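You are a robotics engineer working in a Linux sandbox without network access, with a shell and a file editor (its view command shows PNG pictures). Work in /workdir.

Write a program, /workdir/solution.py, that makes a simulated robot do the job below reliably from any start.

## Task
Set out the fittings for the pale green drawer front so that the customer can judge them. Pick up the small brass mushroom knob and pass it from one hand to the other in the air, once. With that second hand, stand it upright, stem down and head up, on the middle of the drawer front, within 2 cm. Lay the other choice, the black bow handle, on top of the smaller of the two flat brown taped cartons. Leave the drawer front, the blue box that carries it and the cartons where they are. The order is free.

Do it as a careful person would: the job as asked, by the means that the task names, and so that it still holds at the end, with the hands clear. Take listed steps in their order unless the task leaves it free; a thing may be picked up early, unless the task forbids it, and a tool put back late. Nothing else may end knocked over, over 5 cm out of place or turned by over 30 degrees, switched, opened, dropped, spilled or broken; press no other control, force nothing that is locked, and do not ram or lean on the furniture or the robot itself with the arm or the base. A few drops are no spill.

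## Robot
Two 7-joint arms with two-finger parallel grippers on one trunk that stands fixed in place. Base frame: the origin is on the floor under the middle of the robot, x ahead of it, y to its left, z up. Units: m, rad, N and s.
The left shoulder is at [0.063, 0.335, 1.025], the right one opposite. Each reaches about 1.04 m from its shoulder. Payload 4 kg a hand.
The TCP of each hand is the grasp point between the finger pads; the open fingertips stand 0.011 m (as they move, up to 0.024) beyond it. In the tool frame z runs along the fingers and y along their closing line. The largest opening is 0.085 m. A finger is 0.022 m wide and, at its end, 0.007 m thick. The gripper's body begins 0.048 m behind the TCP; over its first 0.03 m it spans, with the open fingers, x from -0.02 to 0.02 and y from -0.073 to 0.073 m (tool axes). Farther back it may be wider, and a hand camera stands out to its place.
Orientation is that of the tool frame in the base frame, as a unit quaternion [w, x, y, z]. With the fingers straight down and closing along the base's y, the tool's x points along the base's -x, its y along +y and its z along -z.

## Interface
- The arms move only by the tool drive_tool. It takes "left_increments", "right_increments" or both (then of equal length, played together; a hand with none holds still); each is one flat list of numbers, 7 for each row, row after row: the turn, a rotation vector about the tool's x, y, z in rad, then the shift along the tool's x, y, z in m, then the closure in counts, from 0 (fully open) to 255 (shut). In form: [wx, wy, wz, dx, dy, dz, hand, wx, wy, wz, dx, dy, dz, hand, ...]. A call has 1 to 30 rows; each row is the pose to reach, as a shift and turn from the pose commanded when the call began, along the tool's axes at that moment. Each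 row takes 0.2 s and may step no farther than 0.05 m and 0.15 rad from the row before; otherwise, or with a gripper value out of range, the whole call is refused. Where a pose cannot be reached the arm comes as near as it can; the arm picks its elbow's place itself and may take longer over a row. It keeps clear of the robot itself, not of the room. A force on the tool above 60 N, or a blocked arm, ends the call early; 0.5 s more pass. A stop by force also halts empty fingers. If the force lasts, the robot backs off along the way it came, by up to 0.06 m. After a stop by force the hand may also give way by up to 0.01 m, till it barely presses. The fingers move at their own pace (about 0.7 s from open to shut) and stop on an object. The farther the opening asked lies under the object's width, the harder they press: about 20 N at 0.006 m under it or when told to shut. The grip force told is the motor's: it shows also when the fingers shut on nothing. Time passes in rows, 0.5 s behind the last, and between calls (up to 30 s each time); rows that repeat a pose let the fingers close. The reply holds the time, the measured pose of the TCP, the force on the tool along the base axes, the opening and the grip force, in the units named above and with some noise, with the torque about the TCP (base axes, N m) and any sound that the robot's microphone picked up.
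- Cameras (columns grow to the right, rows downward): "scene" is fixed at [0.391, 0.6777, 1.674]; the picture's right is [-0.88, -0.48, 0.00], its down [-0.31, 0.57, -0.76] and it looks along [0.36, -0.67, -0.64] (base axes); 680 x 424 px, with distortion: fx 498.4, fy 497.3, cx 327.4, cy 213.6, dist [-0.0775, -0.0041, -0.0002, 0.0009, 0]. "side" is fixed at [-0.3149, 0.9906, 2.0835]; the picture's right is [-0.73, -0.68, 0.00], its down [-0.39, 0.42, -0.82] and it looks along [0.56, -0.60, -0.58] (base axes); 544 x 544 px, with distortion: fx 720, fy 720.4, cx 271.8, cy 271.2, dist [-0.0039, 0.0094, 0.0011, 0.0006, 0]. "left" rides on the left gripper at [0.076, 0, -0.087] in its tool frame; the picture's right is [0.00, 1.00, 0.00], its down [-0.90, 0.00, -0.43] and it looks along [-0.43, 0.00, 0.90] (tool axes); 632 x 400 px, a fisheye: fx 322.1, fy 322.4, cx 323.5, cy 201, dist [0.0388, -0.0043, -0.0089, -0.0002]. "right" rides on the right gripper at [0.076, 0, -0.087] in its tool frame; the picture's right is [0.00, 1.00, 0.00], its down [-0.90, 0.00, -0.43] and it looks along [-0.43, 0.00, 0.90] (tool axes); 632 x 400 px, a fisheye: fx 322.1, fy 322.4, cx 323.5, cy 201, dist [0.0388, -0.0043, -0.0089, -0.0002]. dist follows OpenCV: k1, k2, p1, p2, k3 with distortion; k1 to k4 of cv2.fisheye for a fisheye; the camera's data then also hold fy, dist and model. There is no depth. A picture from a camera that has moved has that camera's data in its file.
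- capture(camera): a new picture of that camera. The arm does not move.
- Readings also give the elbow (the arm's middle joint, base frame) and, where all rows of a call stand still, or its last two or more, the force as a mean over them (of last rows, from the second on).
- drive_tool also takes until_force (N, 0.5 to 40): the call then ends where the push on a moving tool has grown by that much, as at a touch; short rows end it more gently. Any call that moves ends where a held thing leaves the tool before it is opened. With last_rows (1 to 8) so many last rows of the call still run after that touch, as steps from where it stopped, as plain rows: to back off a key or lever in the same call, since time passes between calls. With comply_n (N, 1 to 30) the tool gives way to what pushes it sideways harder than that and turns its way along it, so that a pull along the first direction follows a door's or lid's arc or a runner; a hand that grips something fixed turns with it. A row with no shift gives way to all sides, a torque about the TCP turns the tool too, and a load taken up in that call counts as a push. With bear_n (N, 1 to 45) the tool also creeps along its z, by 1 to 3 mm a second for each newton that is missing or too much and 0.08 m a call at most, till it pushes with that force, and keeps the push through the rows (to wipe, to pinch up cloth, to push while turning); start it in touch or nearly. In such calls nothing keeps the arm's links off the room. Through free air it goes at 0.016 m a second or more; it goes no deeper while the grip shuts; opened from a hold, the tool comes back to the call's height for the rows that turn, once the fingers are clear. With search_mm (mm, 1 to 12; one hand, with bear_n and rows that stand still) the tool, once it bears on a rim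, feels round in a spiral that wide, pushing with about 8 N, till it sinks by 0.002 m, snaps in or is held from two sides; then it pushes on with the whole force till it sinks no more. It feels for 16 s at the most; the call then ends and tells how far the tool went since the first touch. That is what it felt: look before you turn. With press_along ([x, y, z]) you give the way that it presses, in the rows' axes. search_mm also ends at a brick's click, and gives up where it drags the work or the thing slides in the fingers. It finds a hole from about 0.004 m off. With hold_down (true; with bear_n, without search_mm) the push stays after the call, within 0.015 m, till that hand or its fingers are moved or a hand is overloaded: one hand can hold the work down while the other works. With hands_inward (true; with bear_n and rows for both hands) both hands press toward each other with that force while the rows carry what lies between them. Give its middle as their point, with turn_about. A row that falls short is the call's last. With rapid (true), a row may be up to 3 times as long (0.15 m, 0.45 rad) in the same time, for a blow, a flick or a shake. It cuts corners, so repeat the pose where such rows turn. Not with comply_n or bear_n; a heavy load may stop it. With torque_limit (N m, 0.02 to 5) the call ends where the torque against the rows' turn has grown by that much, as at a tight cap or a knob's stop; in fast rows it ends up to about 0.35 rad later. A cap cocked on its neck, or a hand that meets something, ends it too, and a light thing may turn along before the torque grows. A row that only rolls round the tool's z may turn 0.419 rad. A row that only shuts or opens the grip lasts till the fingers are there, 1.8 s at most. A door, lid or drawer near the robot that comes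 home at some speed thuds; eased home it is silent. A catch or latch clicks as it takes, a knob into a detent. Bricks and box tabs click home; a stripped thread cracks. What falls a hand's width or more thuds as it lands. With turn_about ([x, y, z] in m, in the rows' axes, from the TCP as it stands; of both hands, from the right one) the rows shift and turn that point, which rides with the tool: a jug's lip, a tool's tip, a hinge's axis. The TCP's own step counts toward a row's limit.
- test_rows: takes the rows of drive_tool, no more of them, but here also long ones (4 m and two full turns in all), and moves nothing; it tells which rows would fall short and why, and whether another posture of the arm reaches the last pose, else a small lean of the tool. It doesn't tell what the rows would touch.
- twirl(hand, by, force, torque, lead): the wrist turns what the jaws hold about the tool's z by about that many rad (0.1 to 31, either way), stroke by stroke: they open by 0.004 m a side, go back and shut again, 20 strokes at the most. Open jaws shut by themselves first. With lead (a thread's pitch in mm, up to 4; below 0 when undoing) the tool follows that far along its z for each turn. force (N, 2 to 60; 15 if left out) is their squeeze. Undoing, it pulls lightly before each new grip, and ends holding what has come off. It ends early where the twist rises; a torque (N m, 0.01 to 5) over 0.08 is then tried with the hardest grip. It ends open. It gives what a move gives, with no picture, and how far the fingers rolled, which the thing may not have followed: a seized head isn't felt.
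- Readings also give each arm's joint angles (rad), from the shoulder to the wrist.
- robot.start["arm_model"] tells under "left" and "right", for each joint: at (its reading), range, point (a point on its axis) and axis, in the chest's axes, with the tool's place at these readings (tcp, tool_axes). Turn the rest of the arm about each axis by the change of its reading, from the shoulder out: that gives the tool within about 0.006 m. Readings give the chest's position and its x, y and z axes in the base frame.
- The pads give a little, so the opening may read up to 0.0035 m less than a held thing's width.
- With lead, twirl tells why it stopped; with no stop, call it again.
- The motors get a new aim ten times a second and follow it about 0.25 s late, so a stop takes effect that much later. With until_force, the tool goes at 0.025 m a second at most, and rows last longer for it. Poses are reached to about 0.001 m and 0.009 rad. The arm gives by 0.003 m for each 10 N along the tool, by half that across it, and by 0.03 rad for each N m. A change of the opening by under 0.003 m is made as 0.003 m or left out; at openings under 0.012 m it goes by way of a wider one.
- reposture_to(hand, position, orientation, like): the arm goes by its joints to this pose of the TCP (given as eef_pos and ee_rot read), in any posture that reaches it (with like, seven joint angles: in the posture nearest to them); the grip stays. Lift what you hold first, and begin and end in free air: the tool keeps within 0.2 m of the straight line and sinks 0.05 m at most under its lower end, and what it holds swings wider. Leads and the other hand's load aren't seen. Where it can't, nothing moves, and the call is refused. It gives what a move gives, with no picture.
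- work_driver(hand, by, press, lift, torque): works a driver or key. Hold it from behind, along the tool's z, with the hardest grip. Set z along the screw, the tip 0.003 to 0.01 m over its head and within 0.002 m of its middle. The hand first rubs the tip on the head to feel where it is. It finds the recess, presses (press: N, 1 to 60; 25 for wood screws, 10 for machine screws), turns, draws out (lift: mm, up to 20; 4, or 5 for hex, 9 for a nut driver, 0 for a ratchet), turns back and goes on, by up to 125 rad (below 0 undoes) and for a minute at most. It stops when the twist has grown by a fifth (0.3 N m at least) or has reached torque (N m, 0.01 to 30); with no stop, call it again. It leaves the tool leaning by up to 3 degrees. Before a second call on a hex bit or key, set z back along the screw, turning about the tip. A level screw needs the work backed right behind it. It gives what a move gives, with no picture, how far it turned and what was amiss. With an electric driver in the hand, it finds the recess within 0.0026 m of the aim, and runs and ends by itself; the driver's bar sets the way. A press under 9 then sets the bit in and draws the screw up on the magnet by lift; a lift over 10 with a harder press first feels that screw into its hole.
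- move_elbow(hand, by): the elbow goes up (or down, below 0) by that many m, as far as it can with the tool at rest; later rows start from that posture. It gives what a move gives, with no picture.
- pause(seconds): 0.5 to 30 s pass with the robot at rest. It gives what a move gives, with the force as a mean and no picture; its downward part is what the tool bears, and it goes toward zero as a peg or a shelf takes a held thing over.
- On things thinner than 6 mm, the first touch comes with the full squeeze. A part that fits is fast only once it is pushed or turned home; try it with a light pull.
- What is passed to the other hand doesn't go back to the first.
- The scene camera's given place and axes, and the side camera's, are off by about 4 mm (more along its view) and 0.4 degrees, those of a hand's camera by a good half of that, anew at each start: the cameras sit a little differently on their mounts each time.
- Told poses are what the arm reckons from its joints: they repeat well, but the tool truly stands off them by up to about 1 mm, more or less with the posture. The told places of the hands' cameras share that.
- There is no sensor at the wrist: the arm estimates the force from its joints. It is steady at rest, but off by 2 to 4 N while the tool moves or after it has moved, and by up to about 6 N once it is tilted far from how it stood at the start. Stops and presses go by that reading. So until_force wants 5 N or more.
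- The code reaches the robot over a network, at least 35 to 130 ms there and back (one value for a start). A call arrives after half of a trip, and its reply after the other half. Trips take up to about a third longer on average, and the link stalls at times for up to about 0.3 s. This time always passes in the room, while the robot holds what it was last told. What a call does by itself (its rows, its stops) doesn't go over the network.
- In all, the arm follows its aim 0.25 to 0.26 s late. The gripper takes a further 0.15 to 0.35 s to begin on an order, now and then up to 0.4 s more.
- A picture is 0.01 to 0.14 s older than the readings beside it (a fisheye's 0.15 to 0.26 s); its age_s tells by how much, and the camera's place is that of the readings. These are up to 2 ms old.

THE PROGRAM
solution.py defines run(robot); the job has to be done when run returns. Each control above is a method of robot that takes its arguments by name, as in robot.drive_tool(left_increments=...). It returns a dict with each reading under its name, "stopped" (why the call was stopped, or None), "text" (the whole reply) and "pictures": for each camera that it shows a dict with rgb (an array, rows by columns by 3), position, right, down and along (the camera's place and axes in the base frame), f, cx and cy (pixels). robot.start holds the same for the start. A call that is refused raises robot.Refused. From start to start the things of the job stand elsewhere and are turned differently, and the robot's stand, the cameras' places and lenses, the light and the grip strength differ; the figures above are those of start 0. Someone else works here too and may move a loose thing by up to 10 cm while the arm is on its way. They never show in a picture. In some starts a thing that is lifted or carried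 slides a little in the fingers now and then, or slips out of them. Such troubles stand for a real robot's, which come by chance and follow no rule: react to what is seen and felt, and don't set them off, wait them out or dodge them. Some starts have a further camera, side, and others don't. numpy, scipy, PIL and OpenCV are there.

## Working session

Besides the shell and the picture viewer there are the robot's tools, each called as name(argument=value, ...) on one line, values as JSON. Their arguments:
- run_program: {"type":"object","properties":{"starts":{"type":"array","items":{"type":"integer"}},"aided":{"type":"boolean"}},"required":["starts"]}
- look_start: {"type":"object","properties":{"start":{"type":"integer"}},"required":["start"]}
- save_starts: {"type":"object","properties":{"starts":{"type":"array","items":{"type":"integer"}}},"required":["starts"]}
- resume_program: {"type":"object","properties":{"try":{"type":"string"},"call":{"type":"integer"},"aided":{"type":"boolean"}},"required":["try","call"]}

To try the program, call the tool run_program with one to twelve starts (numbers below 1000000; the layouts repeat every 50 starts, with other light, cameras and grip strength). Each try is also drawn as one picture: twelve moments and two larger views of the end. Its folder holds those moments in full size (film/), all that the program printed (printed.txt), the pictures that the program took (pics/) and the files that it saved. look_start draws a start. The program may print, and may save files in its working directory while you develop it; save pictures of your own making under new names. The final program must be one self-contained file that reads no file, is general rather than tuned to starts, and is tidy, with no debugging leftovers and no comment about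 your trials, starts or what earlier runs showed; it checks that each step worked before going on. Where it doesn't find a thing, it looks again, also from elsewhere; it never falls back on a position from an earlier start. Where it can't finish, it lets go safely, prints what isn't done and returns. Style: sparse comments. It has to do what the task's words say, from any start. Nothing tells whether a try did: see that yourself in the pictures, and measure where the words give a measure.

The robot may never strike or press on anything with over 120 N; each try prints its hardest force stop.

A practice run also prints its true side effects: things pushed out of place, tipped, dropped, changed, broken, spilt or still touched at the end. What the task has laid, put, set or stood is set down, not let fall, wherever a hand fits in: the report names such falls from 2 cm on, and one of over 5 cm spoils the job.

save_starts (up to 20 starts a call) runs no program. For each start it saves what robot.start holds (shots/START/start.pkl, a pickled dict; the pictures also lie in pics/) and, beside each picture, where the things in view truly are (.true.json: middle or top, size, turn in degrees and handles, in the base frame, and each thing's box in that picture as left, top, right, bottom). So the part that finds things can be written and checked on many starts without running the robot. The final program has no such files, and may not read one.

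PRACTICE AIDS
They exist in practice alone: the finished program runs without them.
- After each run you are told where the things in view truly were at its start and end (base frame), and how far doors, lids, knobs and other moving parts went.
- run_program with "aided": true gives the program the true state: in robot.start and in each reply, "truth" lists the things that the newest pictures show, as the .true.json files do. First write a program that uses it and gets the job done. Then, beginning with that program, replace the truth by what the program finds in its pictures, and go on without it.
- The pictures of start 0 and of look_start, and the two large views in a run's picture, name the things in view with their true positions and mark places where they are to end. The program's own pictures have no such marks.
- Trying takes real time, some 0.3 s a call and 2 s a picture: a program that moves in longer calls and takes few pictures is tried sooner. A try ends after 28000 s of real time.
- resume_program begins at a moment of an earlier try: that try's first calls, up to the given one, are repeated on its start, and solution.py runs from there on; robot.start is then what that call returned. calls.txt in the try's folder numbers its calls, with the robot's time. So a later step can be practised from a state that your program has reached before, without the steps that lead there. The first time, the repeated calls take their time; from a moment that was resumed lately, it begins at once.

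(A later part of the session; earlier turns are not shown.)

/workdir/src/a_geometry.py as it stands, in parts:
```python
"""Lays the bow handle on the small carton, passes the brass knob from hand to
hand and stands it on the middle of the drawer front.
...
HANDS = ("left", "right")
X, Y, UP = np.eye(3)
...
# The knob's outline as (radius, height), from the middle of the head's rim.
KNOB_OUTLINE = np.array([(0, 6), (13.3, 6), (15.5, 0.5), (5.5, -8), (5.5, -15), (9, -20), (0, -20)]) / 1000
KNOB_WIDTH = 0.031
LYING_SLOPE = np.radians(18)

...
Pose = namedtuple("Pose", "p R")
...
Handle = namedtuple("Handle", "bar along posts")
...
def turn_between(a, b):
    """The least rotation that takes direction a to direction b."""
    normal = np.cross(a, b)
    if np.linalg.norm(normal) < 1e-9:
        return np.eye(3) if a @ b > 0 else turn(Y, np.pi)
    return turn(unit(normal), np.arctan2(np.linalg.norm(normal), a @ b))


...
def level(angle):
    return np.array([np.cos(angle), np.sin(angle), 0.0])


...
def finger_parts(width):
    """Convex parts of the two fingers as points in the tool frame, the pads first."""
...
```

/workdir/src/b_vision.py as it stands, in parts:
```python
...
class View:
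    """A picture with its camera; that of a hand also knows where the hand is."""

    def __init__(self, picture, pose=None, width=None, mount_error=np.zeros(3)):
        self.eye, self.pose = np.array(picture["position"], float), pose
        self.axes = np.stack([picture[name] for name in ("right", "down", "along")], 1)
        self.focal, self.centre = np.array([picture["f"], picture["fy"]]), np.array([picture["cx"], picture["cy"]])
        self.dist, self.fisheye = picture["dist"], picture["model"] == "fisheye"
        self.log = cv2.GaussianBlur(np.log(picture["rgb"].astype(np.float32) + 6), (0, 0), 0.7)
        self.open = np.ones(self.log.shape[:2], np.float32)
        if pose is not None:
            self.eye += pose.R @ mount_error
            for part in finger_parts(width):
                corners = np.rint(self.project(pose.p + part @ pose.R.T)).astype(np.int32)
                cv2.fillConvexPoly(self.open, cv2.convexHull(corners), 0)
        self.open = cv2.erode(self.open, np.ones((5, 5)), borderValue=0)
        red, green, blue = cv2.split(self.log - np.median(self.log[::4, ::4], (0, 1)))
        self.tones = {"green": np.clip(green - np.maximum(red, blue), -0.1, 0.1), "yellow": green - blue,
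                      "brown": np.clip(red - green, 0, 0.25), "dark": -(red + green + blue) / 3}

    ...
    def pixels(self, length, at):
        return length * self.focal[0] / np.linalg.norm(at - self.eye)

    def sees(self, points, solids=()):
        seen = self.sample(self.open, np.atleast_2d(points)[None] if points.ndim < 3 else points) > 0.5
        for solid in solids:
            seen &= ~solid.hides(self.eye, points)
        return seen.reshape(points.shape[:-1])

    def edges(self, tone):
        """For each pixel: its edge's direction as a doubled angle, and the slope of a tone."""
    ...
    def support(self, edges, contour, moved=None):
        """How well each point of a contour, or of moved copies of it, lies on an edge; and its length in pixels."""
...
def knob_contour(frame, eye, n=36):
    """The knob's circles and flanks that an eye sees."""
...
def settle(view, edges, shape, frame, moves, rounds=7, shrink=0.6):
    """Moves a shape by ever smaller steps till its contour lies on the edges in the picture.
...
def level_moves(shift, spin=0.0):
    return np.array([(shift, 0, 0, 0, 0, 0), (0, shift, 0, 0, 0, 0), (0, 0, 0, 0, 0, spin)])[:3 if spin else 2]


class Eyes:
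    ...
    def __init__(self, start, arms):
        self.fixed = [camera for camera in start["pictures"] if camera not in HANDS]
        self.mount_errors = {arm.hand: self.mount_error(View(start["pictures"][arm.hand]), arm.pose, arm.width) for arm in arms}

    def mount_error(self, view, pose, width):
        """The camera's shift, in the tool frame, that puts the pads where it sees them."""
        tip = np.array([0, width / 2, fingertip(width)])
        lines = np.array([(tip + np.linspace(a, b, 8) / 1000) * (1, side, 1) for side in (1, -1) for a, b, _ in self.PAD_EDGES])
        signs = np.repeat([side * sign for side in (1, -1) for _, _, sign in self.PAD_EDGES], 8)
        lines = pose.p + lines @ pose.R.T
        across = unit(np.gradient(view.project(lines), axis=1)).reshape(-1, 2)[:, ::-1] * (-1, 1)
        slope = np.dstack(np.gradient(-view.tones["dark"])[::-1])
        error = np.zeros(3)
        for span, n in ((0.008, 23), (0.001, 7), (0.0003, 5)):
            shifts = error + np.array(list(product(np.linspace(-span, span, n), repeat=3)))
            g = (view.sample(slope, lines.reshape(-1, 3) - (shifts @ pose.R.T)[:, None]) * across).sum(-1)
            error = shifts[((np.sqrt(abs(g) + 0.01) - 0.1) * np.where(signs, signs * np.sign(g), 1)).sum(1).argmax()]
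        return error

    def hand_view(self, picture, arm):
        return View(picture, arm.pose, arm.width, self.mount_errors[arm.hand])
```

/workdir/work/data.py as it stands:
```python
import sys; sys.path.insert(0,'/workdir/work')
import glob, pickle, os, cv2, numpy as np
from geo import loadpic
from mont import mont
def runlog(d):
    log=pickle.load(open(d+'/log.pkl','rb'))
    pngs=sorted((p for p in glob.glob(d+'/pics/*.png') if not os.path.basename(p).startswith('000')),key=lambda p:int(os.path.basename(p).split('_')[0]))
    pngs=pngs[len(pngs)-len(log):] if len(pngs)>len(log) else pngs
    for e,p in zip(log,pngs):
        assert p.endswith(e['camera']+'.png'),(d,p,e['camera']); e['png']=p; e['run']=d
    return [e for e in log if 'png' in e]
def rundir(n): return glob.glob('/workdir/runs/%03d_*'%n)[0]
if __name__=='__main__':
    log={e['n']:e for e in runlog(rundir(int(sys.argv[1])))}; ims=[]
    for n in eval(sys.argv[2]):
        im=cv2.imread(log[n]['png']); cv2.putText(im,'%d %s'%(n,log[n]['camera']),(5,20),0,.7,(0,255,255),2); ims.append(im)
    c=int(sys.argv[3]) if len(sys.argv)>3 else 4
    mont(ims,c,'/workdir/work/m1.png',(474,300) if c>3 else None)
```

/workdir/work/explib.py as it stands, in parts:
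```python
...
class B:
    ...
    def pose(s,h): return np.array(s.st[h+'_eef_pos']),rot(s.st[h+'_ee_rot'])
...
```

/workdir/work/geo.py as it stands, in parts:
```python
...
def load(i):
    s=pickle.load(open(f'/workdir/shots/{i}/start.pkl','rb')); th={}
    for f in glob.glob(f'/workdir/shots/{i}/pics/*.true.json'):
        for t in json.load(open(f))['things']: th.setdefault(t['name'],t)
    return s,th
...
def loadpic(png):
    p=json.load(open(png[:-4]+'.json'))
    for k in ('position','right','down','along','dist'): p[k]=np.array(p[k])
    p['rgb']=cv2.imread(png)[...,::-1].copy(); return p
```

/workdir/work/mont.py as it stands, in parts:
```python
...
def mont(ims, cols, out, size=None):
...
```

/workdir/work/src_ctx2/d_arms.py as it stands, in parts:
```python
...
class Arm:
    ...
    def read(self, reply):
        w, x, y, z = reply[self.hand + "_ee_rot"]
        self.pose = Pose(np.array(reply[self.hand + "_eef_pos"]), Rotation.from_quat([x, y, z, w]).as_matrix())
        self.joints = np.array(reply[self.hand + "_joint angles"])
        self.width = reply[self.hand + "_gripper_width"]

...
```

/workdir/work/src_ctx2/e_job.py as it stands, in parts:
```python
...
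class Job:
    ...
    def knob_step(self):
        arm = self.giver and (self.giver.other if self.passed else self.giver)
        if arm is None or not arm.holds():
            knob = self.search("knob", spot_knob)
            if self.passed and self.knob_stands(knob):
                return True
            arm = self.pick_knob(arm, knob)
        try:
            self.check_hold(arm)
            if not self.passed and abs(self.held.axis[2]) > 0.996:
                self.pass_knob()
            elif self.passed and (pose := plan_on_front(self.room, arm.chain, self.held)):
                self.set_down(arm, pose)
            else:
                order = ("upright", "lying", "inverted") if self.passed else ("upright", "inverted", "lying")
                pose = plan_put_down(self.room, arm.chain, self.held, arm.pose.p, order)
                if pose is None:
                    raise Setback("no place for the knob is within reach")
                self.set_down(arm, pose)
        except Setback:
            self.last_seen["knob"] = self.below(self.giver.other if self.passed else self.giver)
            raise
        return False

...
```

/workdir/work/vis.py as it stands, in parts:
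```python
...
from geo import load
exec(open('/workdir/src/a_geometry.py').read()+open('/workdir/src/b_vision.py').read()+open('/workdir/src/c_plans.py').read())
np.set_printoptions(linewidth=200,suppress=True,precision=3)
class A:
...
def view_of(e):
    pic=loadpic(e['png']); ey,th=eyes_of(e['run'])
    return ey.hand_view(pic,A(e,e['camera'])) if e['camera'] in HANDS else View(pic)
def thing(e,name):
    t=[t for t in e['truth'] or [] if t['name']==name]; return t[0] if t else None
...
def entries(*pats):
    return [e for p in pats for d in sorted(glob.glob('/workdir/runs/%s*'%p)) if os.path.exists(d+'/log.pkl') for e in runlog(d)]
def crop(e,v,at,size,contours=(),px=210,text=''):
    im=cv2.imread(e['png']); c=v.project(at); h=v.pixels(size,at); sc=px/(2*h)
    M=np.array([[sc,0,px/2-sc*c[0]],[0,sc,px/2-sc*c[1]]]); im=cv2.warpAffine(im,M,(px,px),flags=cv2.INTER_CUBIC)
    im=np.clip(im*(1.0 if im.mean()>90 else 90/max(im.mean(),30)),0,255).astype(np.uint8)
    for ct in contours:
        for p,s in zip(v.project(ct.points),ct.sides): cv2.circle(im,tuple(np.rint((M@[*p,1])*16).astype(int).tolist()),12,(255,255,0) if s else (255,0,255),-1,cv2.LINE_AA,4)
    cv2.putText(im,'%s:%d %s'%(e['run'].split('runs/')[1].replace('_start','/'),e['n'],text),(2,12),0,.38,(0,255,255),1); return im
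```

```bash
cd /workdir/work; cat > t3.py <<'E'
from vis import *
for d in sorted(glob.glob('/workdir/runs/010*')):
    n=int(d.split('start')[1]); s,th=load(n)
    for h in HANDS:
        P=A(s,h).pose; pic=s['pictures'][h]
        print(n,h,s[h+'_eef_pos'],s[h+'_ee_rot'],s[h+'_gripper_width'],(1e3*(pic['position']-P.p)@P.R).round(2),(pic['along']@P.R).round(4),(pic['right']@P.R).round(4),pic['f'],pic['cx'],pic['cy'])
        e=[e for e in runlog(d) if e['camera']==h]
        for e in e[:1]+e[-2:]:
            P=A(e,h).pose; pic=loadpic(e['png']); print('     ',e[h+'_eef_pos'],e[h+'_ee_rot'],(1e3*(pic['position']-P.p)@P.R).round(2),(pic['along']@P.R).round(4),(pic['right']@P.R).round(4),pic['f'],pic['cx'],pic['cy'])
    print(sorted(os.listdir(d+'/pics'))[:4])
E
python3 t3.py
```

```text
1 left [0.2716, 0.6093, 1.2125] [0.001, 0.0, 1.0, 0.001] 0.085 [ 76.73   0.37 -86.85] [-0.43   0.     0.903] [-0.001  1.    -0.001] 322.1 323.5 201.0
      [0.4725, 0.3966, 1.3042] [-0.037, 0.873, 0.065, 0.482] [ 75.3   -0.72 -87.81] [-0.432 -0.001  0.902] [-0.     1.     0.001] 322.1 323.5 201.0
      [0.4722, 0.3971, 1.3041] [-0.033, 0.874, 0.063, 0.48] [ 75.06  -0.58 -87.7 ] [-0.431 -0.001  0.902] [-0.     1.     0.001] 322.1 323.5 201.0
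      [0.4722, 0.3971, 1.3041] [-0.033, 0.874, 0.063, 0.48] [ 75.05  -0.49 -87.71] [-0.431 -0.001  0.902] [-0.     1.     0.001] 322.1 323.5 201.0
1 right [0.3632, -0.0972, 1.1893] [0.001, 0.0, 1.0, 0.0] 0.085 [ 75.13  -0.2  -86.15] [-0.429  0.001  0.903] [ 0.001  1.    -0.001] 322.1 323.5 201.0
      [0.4782, -0.3973, 1.3048] [0.037, 0.872, -0.064, 0.484] [ 75.06   0.12 -86.22] [-0.431 -0.001  0.902] [0.    1.    0.001] 322.1 323.5 201.0
      [0.3897, -0.091, 1.108] [-0.073, 0.923, 0.306, 0.223] [ 75.44   0.67 -85.95] [-0.431 -0.001  0.902] [-0.     1.     0.001] 322.1 323.5 201.0
      [0.3897, -0.091, 1.108] [-0.073, 0.923, 0.306, 0.223] [ 75.5    0.59 -85.92] [-0.431 -0.001  0.902] [-0.     1.     0.001] 322.1 323.5 201.0
['000_left.json', '000_left.png', '000_right.json', '000_right.png']
12 left [0.2601, 0.6125, 1.1896] [0.001, 0.0, 1.0, 0.001] 0.0853 [ 76.23  -0.43 -87.05] [-0.43  -0.002  0.903] [0.    1.    0.002] 322.1 323.5 201.0
      [0.4722, 0.3967, 1.3046] [-0.036, 0.872, 0.068, 0.483] [ 75.37   0.36 -87.67] [-0.431  0.001  0.903] [ 0.002  1.    -0.001] 322.1 323.5 201.0
      [0.7437, 0.2854, 1.1417] [0.072, 0.901, -0.351, 0.245] [ 75.69   0.72 -86.93] [-0.428  0.     0.904] [0.001 1.    0.   ] 322.1 323.5 201.0
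      [0.6317, 0.2903, 1.2101] [0.016, 0.898, -0.035, 0.438] [ 75.13   0.43 -87.54] [-0.43   0.001  0.903] [ 0.002  1.    -0.   ] 322.1 323.5 201.0
12 right [0.3658, -0.0868, 1.1887] [0.0, 0.0, 1.0, -0.001] 0.0853 [ 75.4    0.03 -86.2 ] [-0.43  -0.001  0.903] [0.    1.    0.001] 322.1 323.5 201.0
      [0.4779, -0.3969, 1.3048] [0.035, 0.873, -0.067, 0.482] [ 75.32  -0.13 -86.25] [-0.429  0.001  0.903] [ 0.     1.    -0.001] 322.1 323.5 201.0
      [0.7393, 0.2696, 1.1273] [-0.064, 0.624, 0.443, 0.641] [ 75.13  -0.2  -86.61] [-0.432  0.001  0.902] [0.002 1.    0.001] 322.1 323.5 201.0
      [0.7613, 0.2667, 1.1039] [-0.293, 0.696, 0.374, 0.539] [ 74.94   0.21 -86.76] [-0.431  0.001  0.902] [ 0.002  1.    -0.   ] 322.1 323.5 201.0
['000_left.json', '000_left.png', '000_right.json', '000_right.png']
2 left [0.3308, 0.1779, 1.2094] [-0.001, 0.001, 1.0, 0.0] 0.0853 [ 75.97  -0.95 -86.95] [-0.43  -0.002  0.903] [0.    1.    0.002] 322.1 323.5 201.0
      [0.4775, 0.3976, 1.3045] [-0.037, 0.871, 0.064, 0.485] [ 75.14   0.77 -87.03] [-0.431  0.003  0.902] [ 0.002  1.    -0.002] 322.1 323.5 201.0
      [0.5898, 0.3477, 1.0763] [-0.003, 0.949, 0.012, 0.315] [ 75.51   0.93 -86.52] [-0.431  0.002  0.902] [ 0.     1.    -0.003] 322.1 323.5 201.0
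      [0.5898, 0.3477, 1.0763] [-0.003, 0.949, 0.012, 0.315] [ 75.51   0.93 -86.52] [-0.431  0.002  0.902] [ 0.     1.    -0.003] 322.1 323.5 201.0
2 right [0.3697, -0.0695, 1.1892] [0.0, 0.0, 1.0, 0.0] 0.0853 [ 75.5   0.1 -86.1] [-0.431 -0.002  0.902] [-0.     1.     0.002] 322.1 323.5 201.0
      [0.4791, -0.3971, 1.305] [0.035, 0.872, -0.066, 0.483] [ 74.88  -0.69 -86.56] [-0.429  0.002  0.903] [ 0.002  1.    -0.001] 322.1 323.5 201.0
      [0.4788, -0.3967, 1.3048] [0.036, 0.873, -0.063, 0.483] [ 75.23  -0.46 -86.52] [-0.429  0.003  0.903] [ 0.001  1.    -0.003] 322.1 323.5 201.0
      [0.4788, -0.3967, 1.3048] [0.036, 0.873, -0.063, 0.483] [ 75.23  -0.46 -86.52] [-0.429  0.003  0.903] [ 0.001  1.    -0.003] 322.1 323.5 201.0
['000_left.json', '000_left.png', '000_right.json', '000_right.png']
24 left [0.3561, 0.1212, 1.189] [0.0, 0.0, 1.0, 0.0] 0.0851 [ 75.1   0.6 -86.9] [-0.43   0.     0.903] [-0.001  1.    -0.001] 322.1 323.5 201.0
      [0.4786, 0.3969, 1.3051] [-0.036, 0.872, 0.064, 0.483] [ 75.77  -0.74 -86.29] [-0.429  0.001  0.903] [-0.002  1.    -0.002] 322.1 323.5 201.0
      [0.7935, 0.0413, 1.1381] [0.227, 0.823, -0.393, 0.341] [ 75.75  -0.98 -86.94] [-0.43   0.001  0.903] [ 0.     1.    -0.001] 322.1 323.5 201.0
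      [0.691, 0.0813, 1.2034] [0.084, 0.882, -0.171, 0.43] [ 75.97  -0.9  -86.31] [-0.431 -0.001  0.902] [-0.  1.  0.] 322.1 323.5 201.0
24 right [0.3785, -0.2607, 1.189] [0.0, 0.0, 1.0, 0.0] 0.0851 [ 76.2  -0.4 -86.1] [-0.43   0.001  0.903] [-0.     1.    -0.001] 322.1 323.5 201.0
      [0.4713, -0.3961, 1.3045] [0.037, 0.871, -0.065, 0.486] [ 74.84   0.51 -86.86] [-0.431 -0.     0.902] [-0.001  1.    -0.   ] 322.1 323.5 201.0
      [0.7883, 0.0224, 1.129] [0.129, 0.63, 0.487, 0.591] [ 74.82  -0.81 -87.2 ] [-0.43   0.001  0.903] [-0.001  1.    -0.002] 322.1 323.5 201.0
      [0.8122, 0.0172, 1.1021] [-0.295, 0.693, 0.376, 0.54] [ 75.09  -0.41 -86.69] [-0.432  0.     0.902] [0.001 1.    0.   ] 322.1 323.5 201.0
['000_left.json', '000_left.png', '000_right.json', '000_right.png']
29 left [0.3703, -0.0648, 1.1897] [0.002, 0.0, 1.0, 0.0] 0.0851 [ 74.85  -1.2  -86.9 ] [-0.428  0.003  0.904] [ 0.001  1.    -0.003] 322.1 323.5 201.0
      [0.4795, 0.3964, 1.3047] [-0.035, 0.873, 0.063, 0.483] [ 75.83   1.04 -86.5 ] [-0.43  -0.003  0.903] [-0.001  1.     0.003] 322.1 323.5 201.0
      [0.4037, 0.0843, 1.3043] [0.15, 0.832, -0.271, 0.46] [ 75.93   0.27 -85.74] [-0.432 -0.001  0.902] [-0.001  1.     0.   ] 322.1 323.5 201.0
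      [0.4037, 0.0842, 1.3043] [0.15, 0.832, -0.271, 0.46] [ 75.9    0.19 -85.79] [-0.432 -0.001  0.902] [-0.001  1.     0.   ] 322.1 323.5 201.0
29 right [0.3301, -0.4316, 1.1889] [0.0, 0.0, 1.0, 0.0] 0.0851 [ 75.9   0.3 -86.2] [-0.429  0.002  0.903] [ 0.001  1.    -0.002] 322.1 323.5 201.0
      [0.473, -0.3974, 1.305] [0.035, 0.873, -0.065, 0.483] [ 74.49  -0.4  -86.74] [-0.432 -0.001  0.902] [-0.002  1.     0.001] 322.1 323.5 201.0
      [0.2731, -0.7714, 0.926] [-0.007, 0.985, -0.165, -0.043] [ 75.59  -0.05 -86.01] [-0.433 -0.002  0.901] [0.    1.    0.002] 322.1 323.5 201.0
      [0.2708, -0.7707, 0.8965] [-0.007, 0.985, -0.166, -0.043] [ 75.57  -0.3  -85.91] [-0.432 -0.001  0.902] [0.002 1.    0.002] 322.1 323.5 201.0
['000_left.json', '000_left.png', '000_right.json', '000_right.png']
4 left [0.3099, 0.5758, 1.2193] [-0.002, 0.002, 1.0, 0.002] 0.0853 [ 75.04  -0.85 -86.8 ] [-0.432  0.002  0.902] [ 0.     1.    -0.002] 322.1 323.5 201.0
      [0.4725, 0.3972, 1.3054] [-0.034, 0.872, 0.065, 0.484] [ 75.69   0.87 -86.13] [-0.43  -0.001  0.903] [-0.001  1.     0.001] 322.1 323.5 201.0
      [0.8405, 0.1925, 1.135] [0.268, 0.829, -0.287, 0.398] [ 76.3   -0.21 -85.73] [-0.43  -0.001  0.903] [-0.003  1.    -0.001] 322.1 323.5 201.0
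      [0.7365, 0.2039, 1.2017] [0.04, 0.895, -0.087, 0.436] [ 75.92   0.69 -86.49] [-0.429 -0.002  0.903] [-0.003  1.     0.001] 322.1 323.5 201.0
4 right [0.3573, -0.1179, 1.2245] [0.0, 0.0, 1.0, 0.0] 0.0853 [ 75.9   0.1 -86.3] [-0.432  0.001  0.902] [-0.001  1.    -0.002] 322.1 323.5 201.0
      [0.4786, -0.3976, 1.3053] [0.037, 0.872, -0.065, 0.483] [ 74.67  -0.86 -86.74] [-0.428 -0.002  0.904] [-0.001  1.     0.001] 322.1 323.5 201.0
      [0.8405, 0.1692, 1.1302] [0.139, 0.567, 0.591, 0.557] [ 75.81  -0.84 -86.99] [-0.43   0.001  0.903] [-0.002  1.    -0.002] 322.1 323.5 201.0
      [0.867, 0.1656, 1.1] [-0.288, 0.697, 0.373, 0.54] [ 75.04  -0.16 -86.83] [-0.429  0.001  0.903] [ 0.     1.    -0.001] 322.1 323.5 201.0
['000_left.json', '000_left.png', '000_right.json', '000_right.png']
```

```bash
cd /workdir; python3 - <<'E'
s=open('src/b_vision.py').read()
s=s.replace('''    def __init__(self, picture, pose=None, width=None, mount_error=np.zeros(3)):
        self.eye, self.pose = np.array(picture["position"], float), pose
        self.axes = np.stack([picture[name] for name in ("right", "down", "along")], 1)
''','''    def __init__(self, picture, arm=None, mount=None):
        self.eye = np.array(picture["position"], float)
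        self.axes = np.stack([picture[name] for name in ("right", "down", "along")], 1)
''')
s=s.replace('''        if pose is not None:
            self.eye += pose.R @ mount_error
            for part in finger_parts(width):
''','''        if arm is not None:
            self.pose = pose = arm.pose
            self.eye, self.axes = pose.p + pose.R @ mount.p, pose.R @ mount.R
            for part in finger_parts(arm.width):
''')
s=s.replace('''        self.mount_errors = {arm.hand: self.mount_error(View(start["pictures"][arm.hand]), arm.pose, arm.width) for arm in arms}

    def mount_error(self, view, pose, width):
        """The camera's shift, in the tool frame, that puts the pads where it sees them."""''','''        self.mounts = {arm.hand: self.mount(View(start["pictures"][arm.hand]), arm.pose, arm.width) for arm in arms}

    def mount(self, view, pose, width):
        """The camera's place in the tool frame that puts the pads where it sees them."""''')
s=s.replace('''        return error

    def hand_view(self, picture, arm):
        return View(picture, arm.pose, arm.width, self.mount_errors[arm.hand])''','''        return Pose(pose.R.T @ (view.eye - pose.p) + error, pose.R.T @ view.axes)

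    def hand_view(self, picture, arm):
        return View(picture, arm, self.mounts[arm.hand])''')
open('src/b_vision.py','w').write(s)
E
cd work; cat > t2.py <<'E'
from vis import *
E=[]
for e in entries('009','010'):
    t=thing(e,'brass knob')
    if not t or e['camera'] not in HANDS or 5<t['tilt']<175: continue
    v=view_of(e); c=np.array(t['centre']); r=np.linalg.norm(c-v.eye)
    if r>.32 or not v.sees(c): continue
    ax=UP*(1 if t['tilt']<90 else -1); f=Pose(c+.007*ax,turn_between(UP,ax))
    ed=v.edges('yellow'); g=settle(v,ed,knob_contour,f,level_moves(.006)); P=v.pose
    E.append((g.p-f.p)@P.R*1e3)
    if 'check_hold' in e['who']: print(e['run'][-7:],e['n'],e['camera'],'true',(1e3*(f.p-P.p)@P.R).round(1),'fit',(1e3*(g.p-P.p)@P.R).round(1))
print(np.mean(E,0),np.std(E,0),abs(np.array(E)).max(0))
E
python3 t2.py
```

```text
_start0 61 left true [-8.   0.1 18.9] fit [-7.4  0.1 19.8]
_start0 78 left true [-0.9  0.2 18.7] fit [ 0.  -0.  18.7]
_start0 115 right true [-8.  -0.1 17. ] fit [-7.7  0.3 17.7]
_start1 39 left true [-2.4 -0.1 11.2] fit [-1.9 -0.2 11.6]
_start1 41 left true [-2.  -0.2 10.3] fit [-1.3 -0.  10.8]
_start1 58 left true [-1.9 -0.7 18.8] fit [-1.8 -0.  18.8]
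_start1 94 right true [-9.4  1.1 18.8] fit [-9.3  0.3 19. ]
_start1 113 right true [-8.   0.3 18. ] fit [-8.3  0.2 17.4]
start12 72 left true [-0.7 -0.9  9.2] fit [ 0.3 -0.2 10. ]
start12 74 left true [-0.5 -0.3  8.8] fit [ 0.7 -0.2  9.9]
start12 91 left true [-0.8 -0.9 17.5] fit [-0.9 -0.  17.5]
start12 109 right true [ 2.3 -0.6 16.7] fit [ 2.2  0.1 16.3]
start24 39 left true [-3.4 -0.4 17.7] fit [-3.  -1.  17.9]
start24 41 left true [-3.9 -1.4 17.8] fit [-3.5 -0.9 18.6]
start24 58 left true [-1.  -0.5 16.4] fit [-0.3  0.2 16.4]
start24 76 left true [ 0.7 -0.1 17.1] fit [ 0.9  0.5 17.1]
start24 92 right true [ 2.6 -0.4 14.8] fit [ 2.7 -0.2 15.3]
_start4 39 left true [ 1.7 -1.7  9.4] fit [ 2.4 -0.2  9.9]
_start4 41 left true [ 1.1 -1.7  9.7] fit [ 2.  -0.2 10.3]
_start4 58 left true [ 1.1  0.2 15.5] fit [ 2.   0.1 15.5]
_start4 75 right true [ 7.9  0.  14.6] fit [ 7.9 -0.2 14.7]
[0.456 0.28  0.404] [0.552 0.625 0.589] [1.589 2.077 2.009]
```

```bash
cd /workdir/work; cat > t4.py <<'E'
from vis import *
import vis
D=[]
for e in entries('009','010'):
    t=thing(e,'brass knob')
    if not t or e['camera'] not in HANDS or 1<t['tilt']<179: continue
    v=view_of(e); c=np.array(t['centre']); r=np.linalg.norm(c-v.eye)
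    if r>.2 or not v.sees(c): continue
    ax=UP*(1 if t['tilt']<90 else -1); ed=v.edges('yellow'); v.log=v.tones=None; D.append([v,ed,Pose(c+.007*ax,turn_between(UP,ax))])
def total():
    s=0
    for v,ed,f in D:
        a,l=v.support(ed,knob_contour(f,v.eye,72)); s+=(a[0]-.25)@l/v.pixels(.1,f.p)
    return s/len(D)
K=vis.KNOB_OUTLINE
for it in range(4):
    for d in D: d[2]=settle(d[0],d[1],knob_contour,d[2],level_moves(.003))
    for ij in [(1,0),(2,0),(2,1),(3,0),(3,1),(4,0),(4,1),(5,0)]:
        o=K[ij]; c=[]
        for e in np.arange(-.0015,.0016,.00025):
            K[ij]=o+e; c.append((total(),o+e))
        K[ij]=max(c)[1]
    print(total(),(K*1e3).round(2).tolist(),flush=True)
E
python3 t4.py
```

```text
1.222404886172201 [[0.0, 6.0], [13.05, 6.0], [16.0, 1.5], [6.0, -8.0], [5.75, -16.0], [9.0, -20.0], [0.0, -20.0]]
1.274156104364853 [[0.0, 6.0], [12.8, 6.0], [16.0, 1.75], [6.0, -7.75], [6.75, -16.0], [9.0, -20.0], [0.0, -20.0]]
1.2826482551803278 [[0.0, 6.0], [12.8, 6.0], [16.0, 2.0], [6.25, -7.75], [6.75, -16.0], [9.0, -20.0], [0.0, -20.0]]
1.284982891531428 [[0.0, 6.0], [12.8, 6.0], [16.0, 2.0], [6.25, -7.75], [6.75, -15.75], [9.0, -20.0], [0.0, -20.0]]
```

```bash
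cd /workdir; python3 - <<'E'
s=open('src/a_geometry.py').read()
s=s.replace("[(0, 6), (13.3, 6), (15.5, 0.5), (5.5, -8), (5.5, -15), (9, -20), (0, -20)]","[(0, 4), (12.8, 4), (15.9, 0), (6.1, -10), (6.1, -18), (9, -22), (0, -22)]")
s=s.replace("LYING_SLOPE = np.radians(18)","LYING_SLOPE = np.radians(17.5)")
open('src/a_geometry.py','w').write(s)
E
cd work; cat >> vis.py <<'E'
def true_handle(t):
    a=level(np.radians(t['yaw'])); n=np.cross(UP,a); return Handle(np.array(t['centre'])-.0115*n,a,n)
E
cat > t5.py <<'E'
from vis import *
ims=[]
for e in entries('009','010'):
    t=thing(e,'bow handle')
    if not t or e['camera'] not in HANDS: continue
    v=view_of(e); c=np.array(t['centre']); r=np.linalg.norm(c-v.eye)
    if r>.35 or not v.sees(c): continue
    print(e['run'][-7:],e['n'],t)
    ims.append(crop(e,v,c,.095,[],315,'t%d'%t['tilt']))
print(len(ims)); mont(ims[::2][:30],6,'/workdir/work/m1.png')
E
python3 t5.py | cut -c1-150 | awk 'NR%4==0'
```

```text
_start0 18 {'name': 'bow handle', 'centre': [0.571, -0.715, 0.876], 'size': [0.15, 0.032, 0.012], 'yaw': 136.0, 'tilt': 0, 'foot_top_z': [0.87, 0.882]
_start0 32 {'name': 'bow handle', 'centre': [0.641, -0.589, 0.876], 'size': [0.15, 0.032, 0.012], 'yaw': 149.0, 'tilt': 0, 'foot_top_z': [0.87, 0.882]
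_start0 111 {'name': 'bow handle', 'centre': [0.912, -0.105, 0.981], 'size': [0.15, 0.032, 0.012], 'yaw': -164.0, 'tilt': 0, 'foot_top_z': [0.975, 0.9
_start1 27 {'name': 'bow handle', 'centre': [0.81, 0.095, 0.981], 'size': [0.15, 0.032, 0.012], 'yaw': -169.0, 'tilt': 0, 'foot_top_z': [0.975, 0.987]
_start1 107 {'name': 'bow handle', 'centre': [0.81, 0.095, 0.981], 'size': [0.15, 0.032, 0.012], 'yaw': -169.0, 'tilt': 0, 'foot_top_z': [0.975, 0.987
start12 15 {'name': 'bow handle', 'centre': [0.765, -0.299, 0.876], 'size': [0.15, 0.032, 0.012], 'yaw': 97.0, 'tilt': 0, 'foot_top_z': [0.87, 0.882]}
start12 30 {'name': 'bow handle', 'centre': [0.764, -0.302, 0.876], 'size': [0.15, 0.032, 0.012], 'yaw': 111.0, 'tilt': 0, 'foot_top_z': [0.87, 0.882]
start12 45 {'name': 'bow handle', 'centre': [0.772, -0.225, 0.876], 'size': [0.15, 0.032, 0.012], 'yaw': 128.0, 'tilt': 0, 'foot_top_z': [0.87, 0.882]
start12 61 {'name': 'bow handle', 'centre': [0.809, 0.096, 0.981], 'size': [0.15, 0.032, 0.012], 'yaw': -169.0, 'tilt': 0, 'foot_top_z': [0.975, 0.987
_start2 14 {'name': 'bow handle', 'centre': [0.497, -0.231, 0.876], 'size': [0.15, 0.032, 0.012], 'yaw': -50.0, 'tilt': 0, 'foot_top_z': [0.87, 0.882]
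start24 14 {'name': 'bow handle', 'centre': [0.658, -0.624, 0.876], 'size': [0.15, 0.032, 0.012], 'yaw': 99.0, 'tilt': 0, 'foot_top_z': [0.87, 0.882]}
start29 14 {'name': 'bow handle', 'centre': [0.014, -0.87, 0.876], 'size': [0.15, 0.032, 0.012], 'yaw': -21.0, 'tilt': 0, 'foot_top_z': [0.87, 0.882]}
start29 29 {'name': 'bow handle', 'centre': [0.016, -0.866, 0.876], 'size': [0.15, 0.032, 0.012], 'yaw': -18.0, 'tilt': 0, 'foot_top_z': [0.87, 0.882]
start29 44 {'name': 'bow handle', 'centre': [0.067, -0.839, 0.876], 'size': [0.15, 0.032, 0.012], 'yaw': -10.0, 'tilt': 0, 'foot_top_z': [0.87, 0.882]
start29 61 {'name': 'bow handle', 'centre': [0.273, -0.759, 0.876], 'size': [0.15, 0.032, 0.012], 'yaw': -19.0, 'tilt': 0, 'foot_top_z': [0.87, 0.882]
_start4 27 {'name': 'bow handle', 'centre': [0.895, -0.003, 0.981], 'size': [0.15, 0.032, 0.012], 'yaw': -168.0, 'tilt': 0, 'foot_top_z': [0.975, 0.98
```

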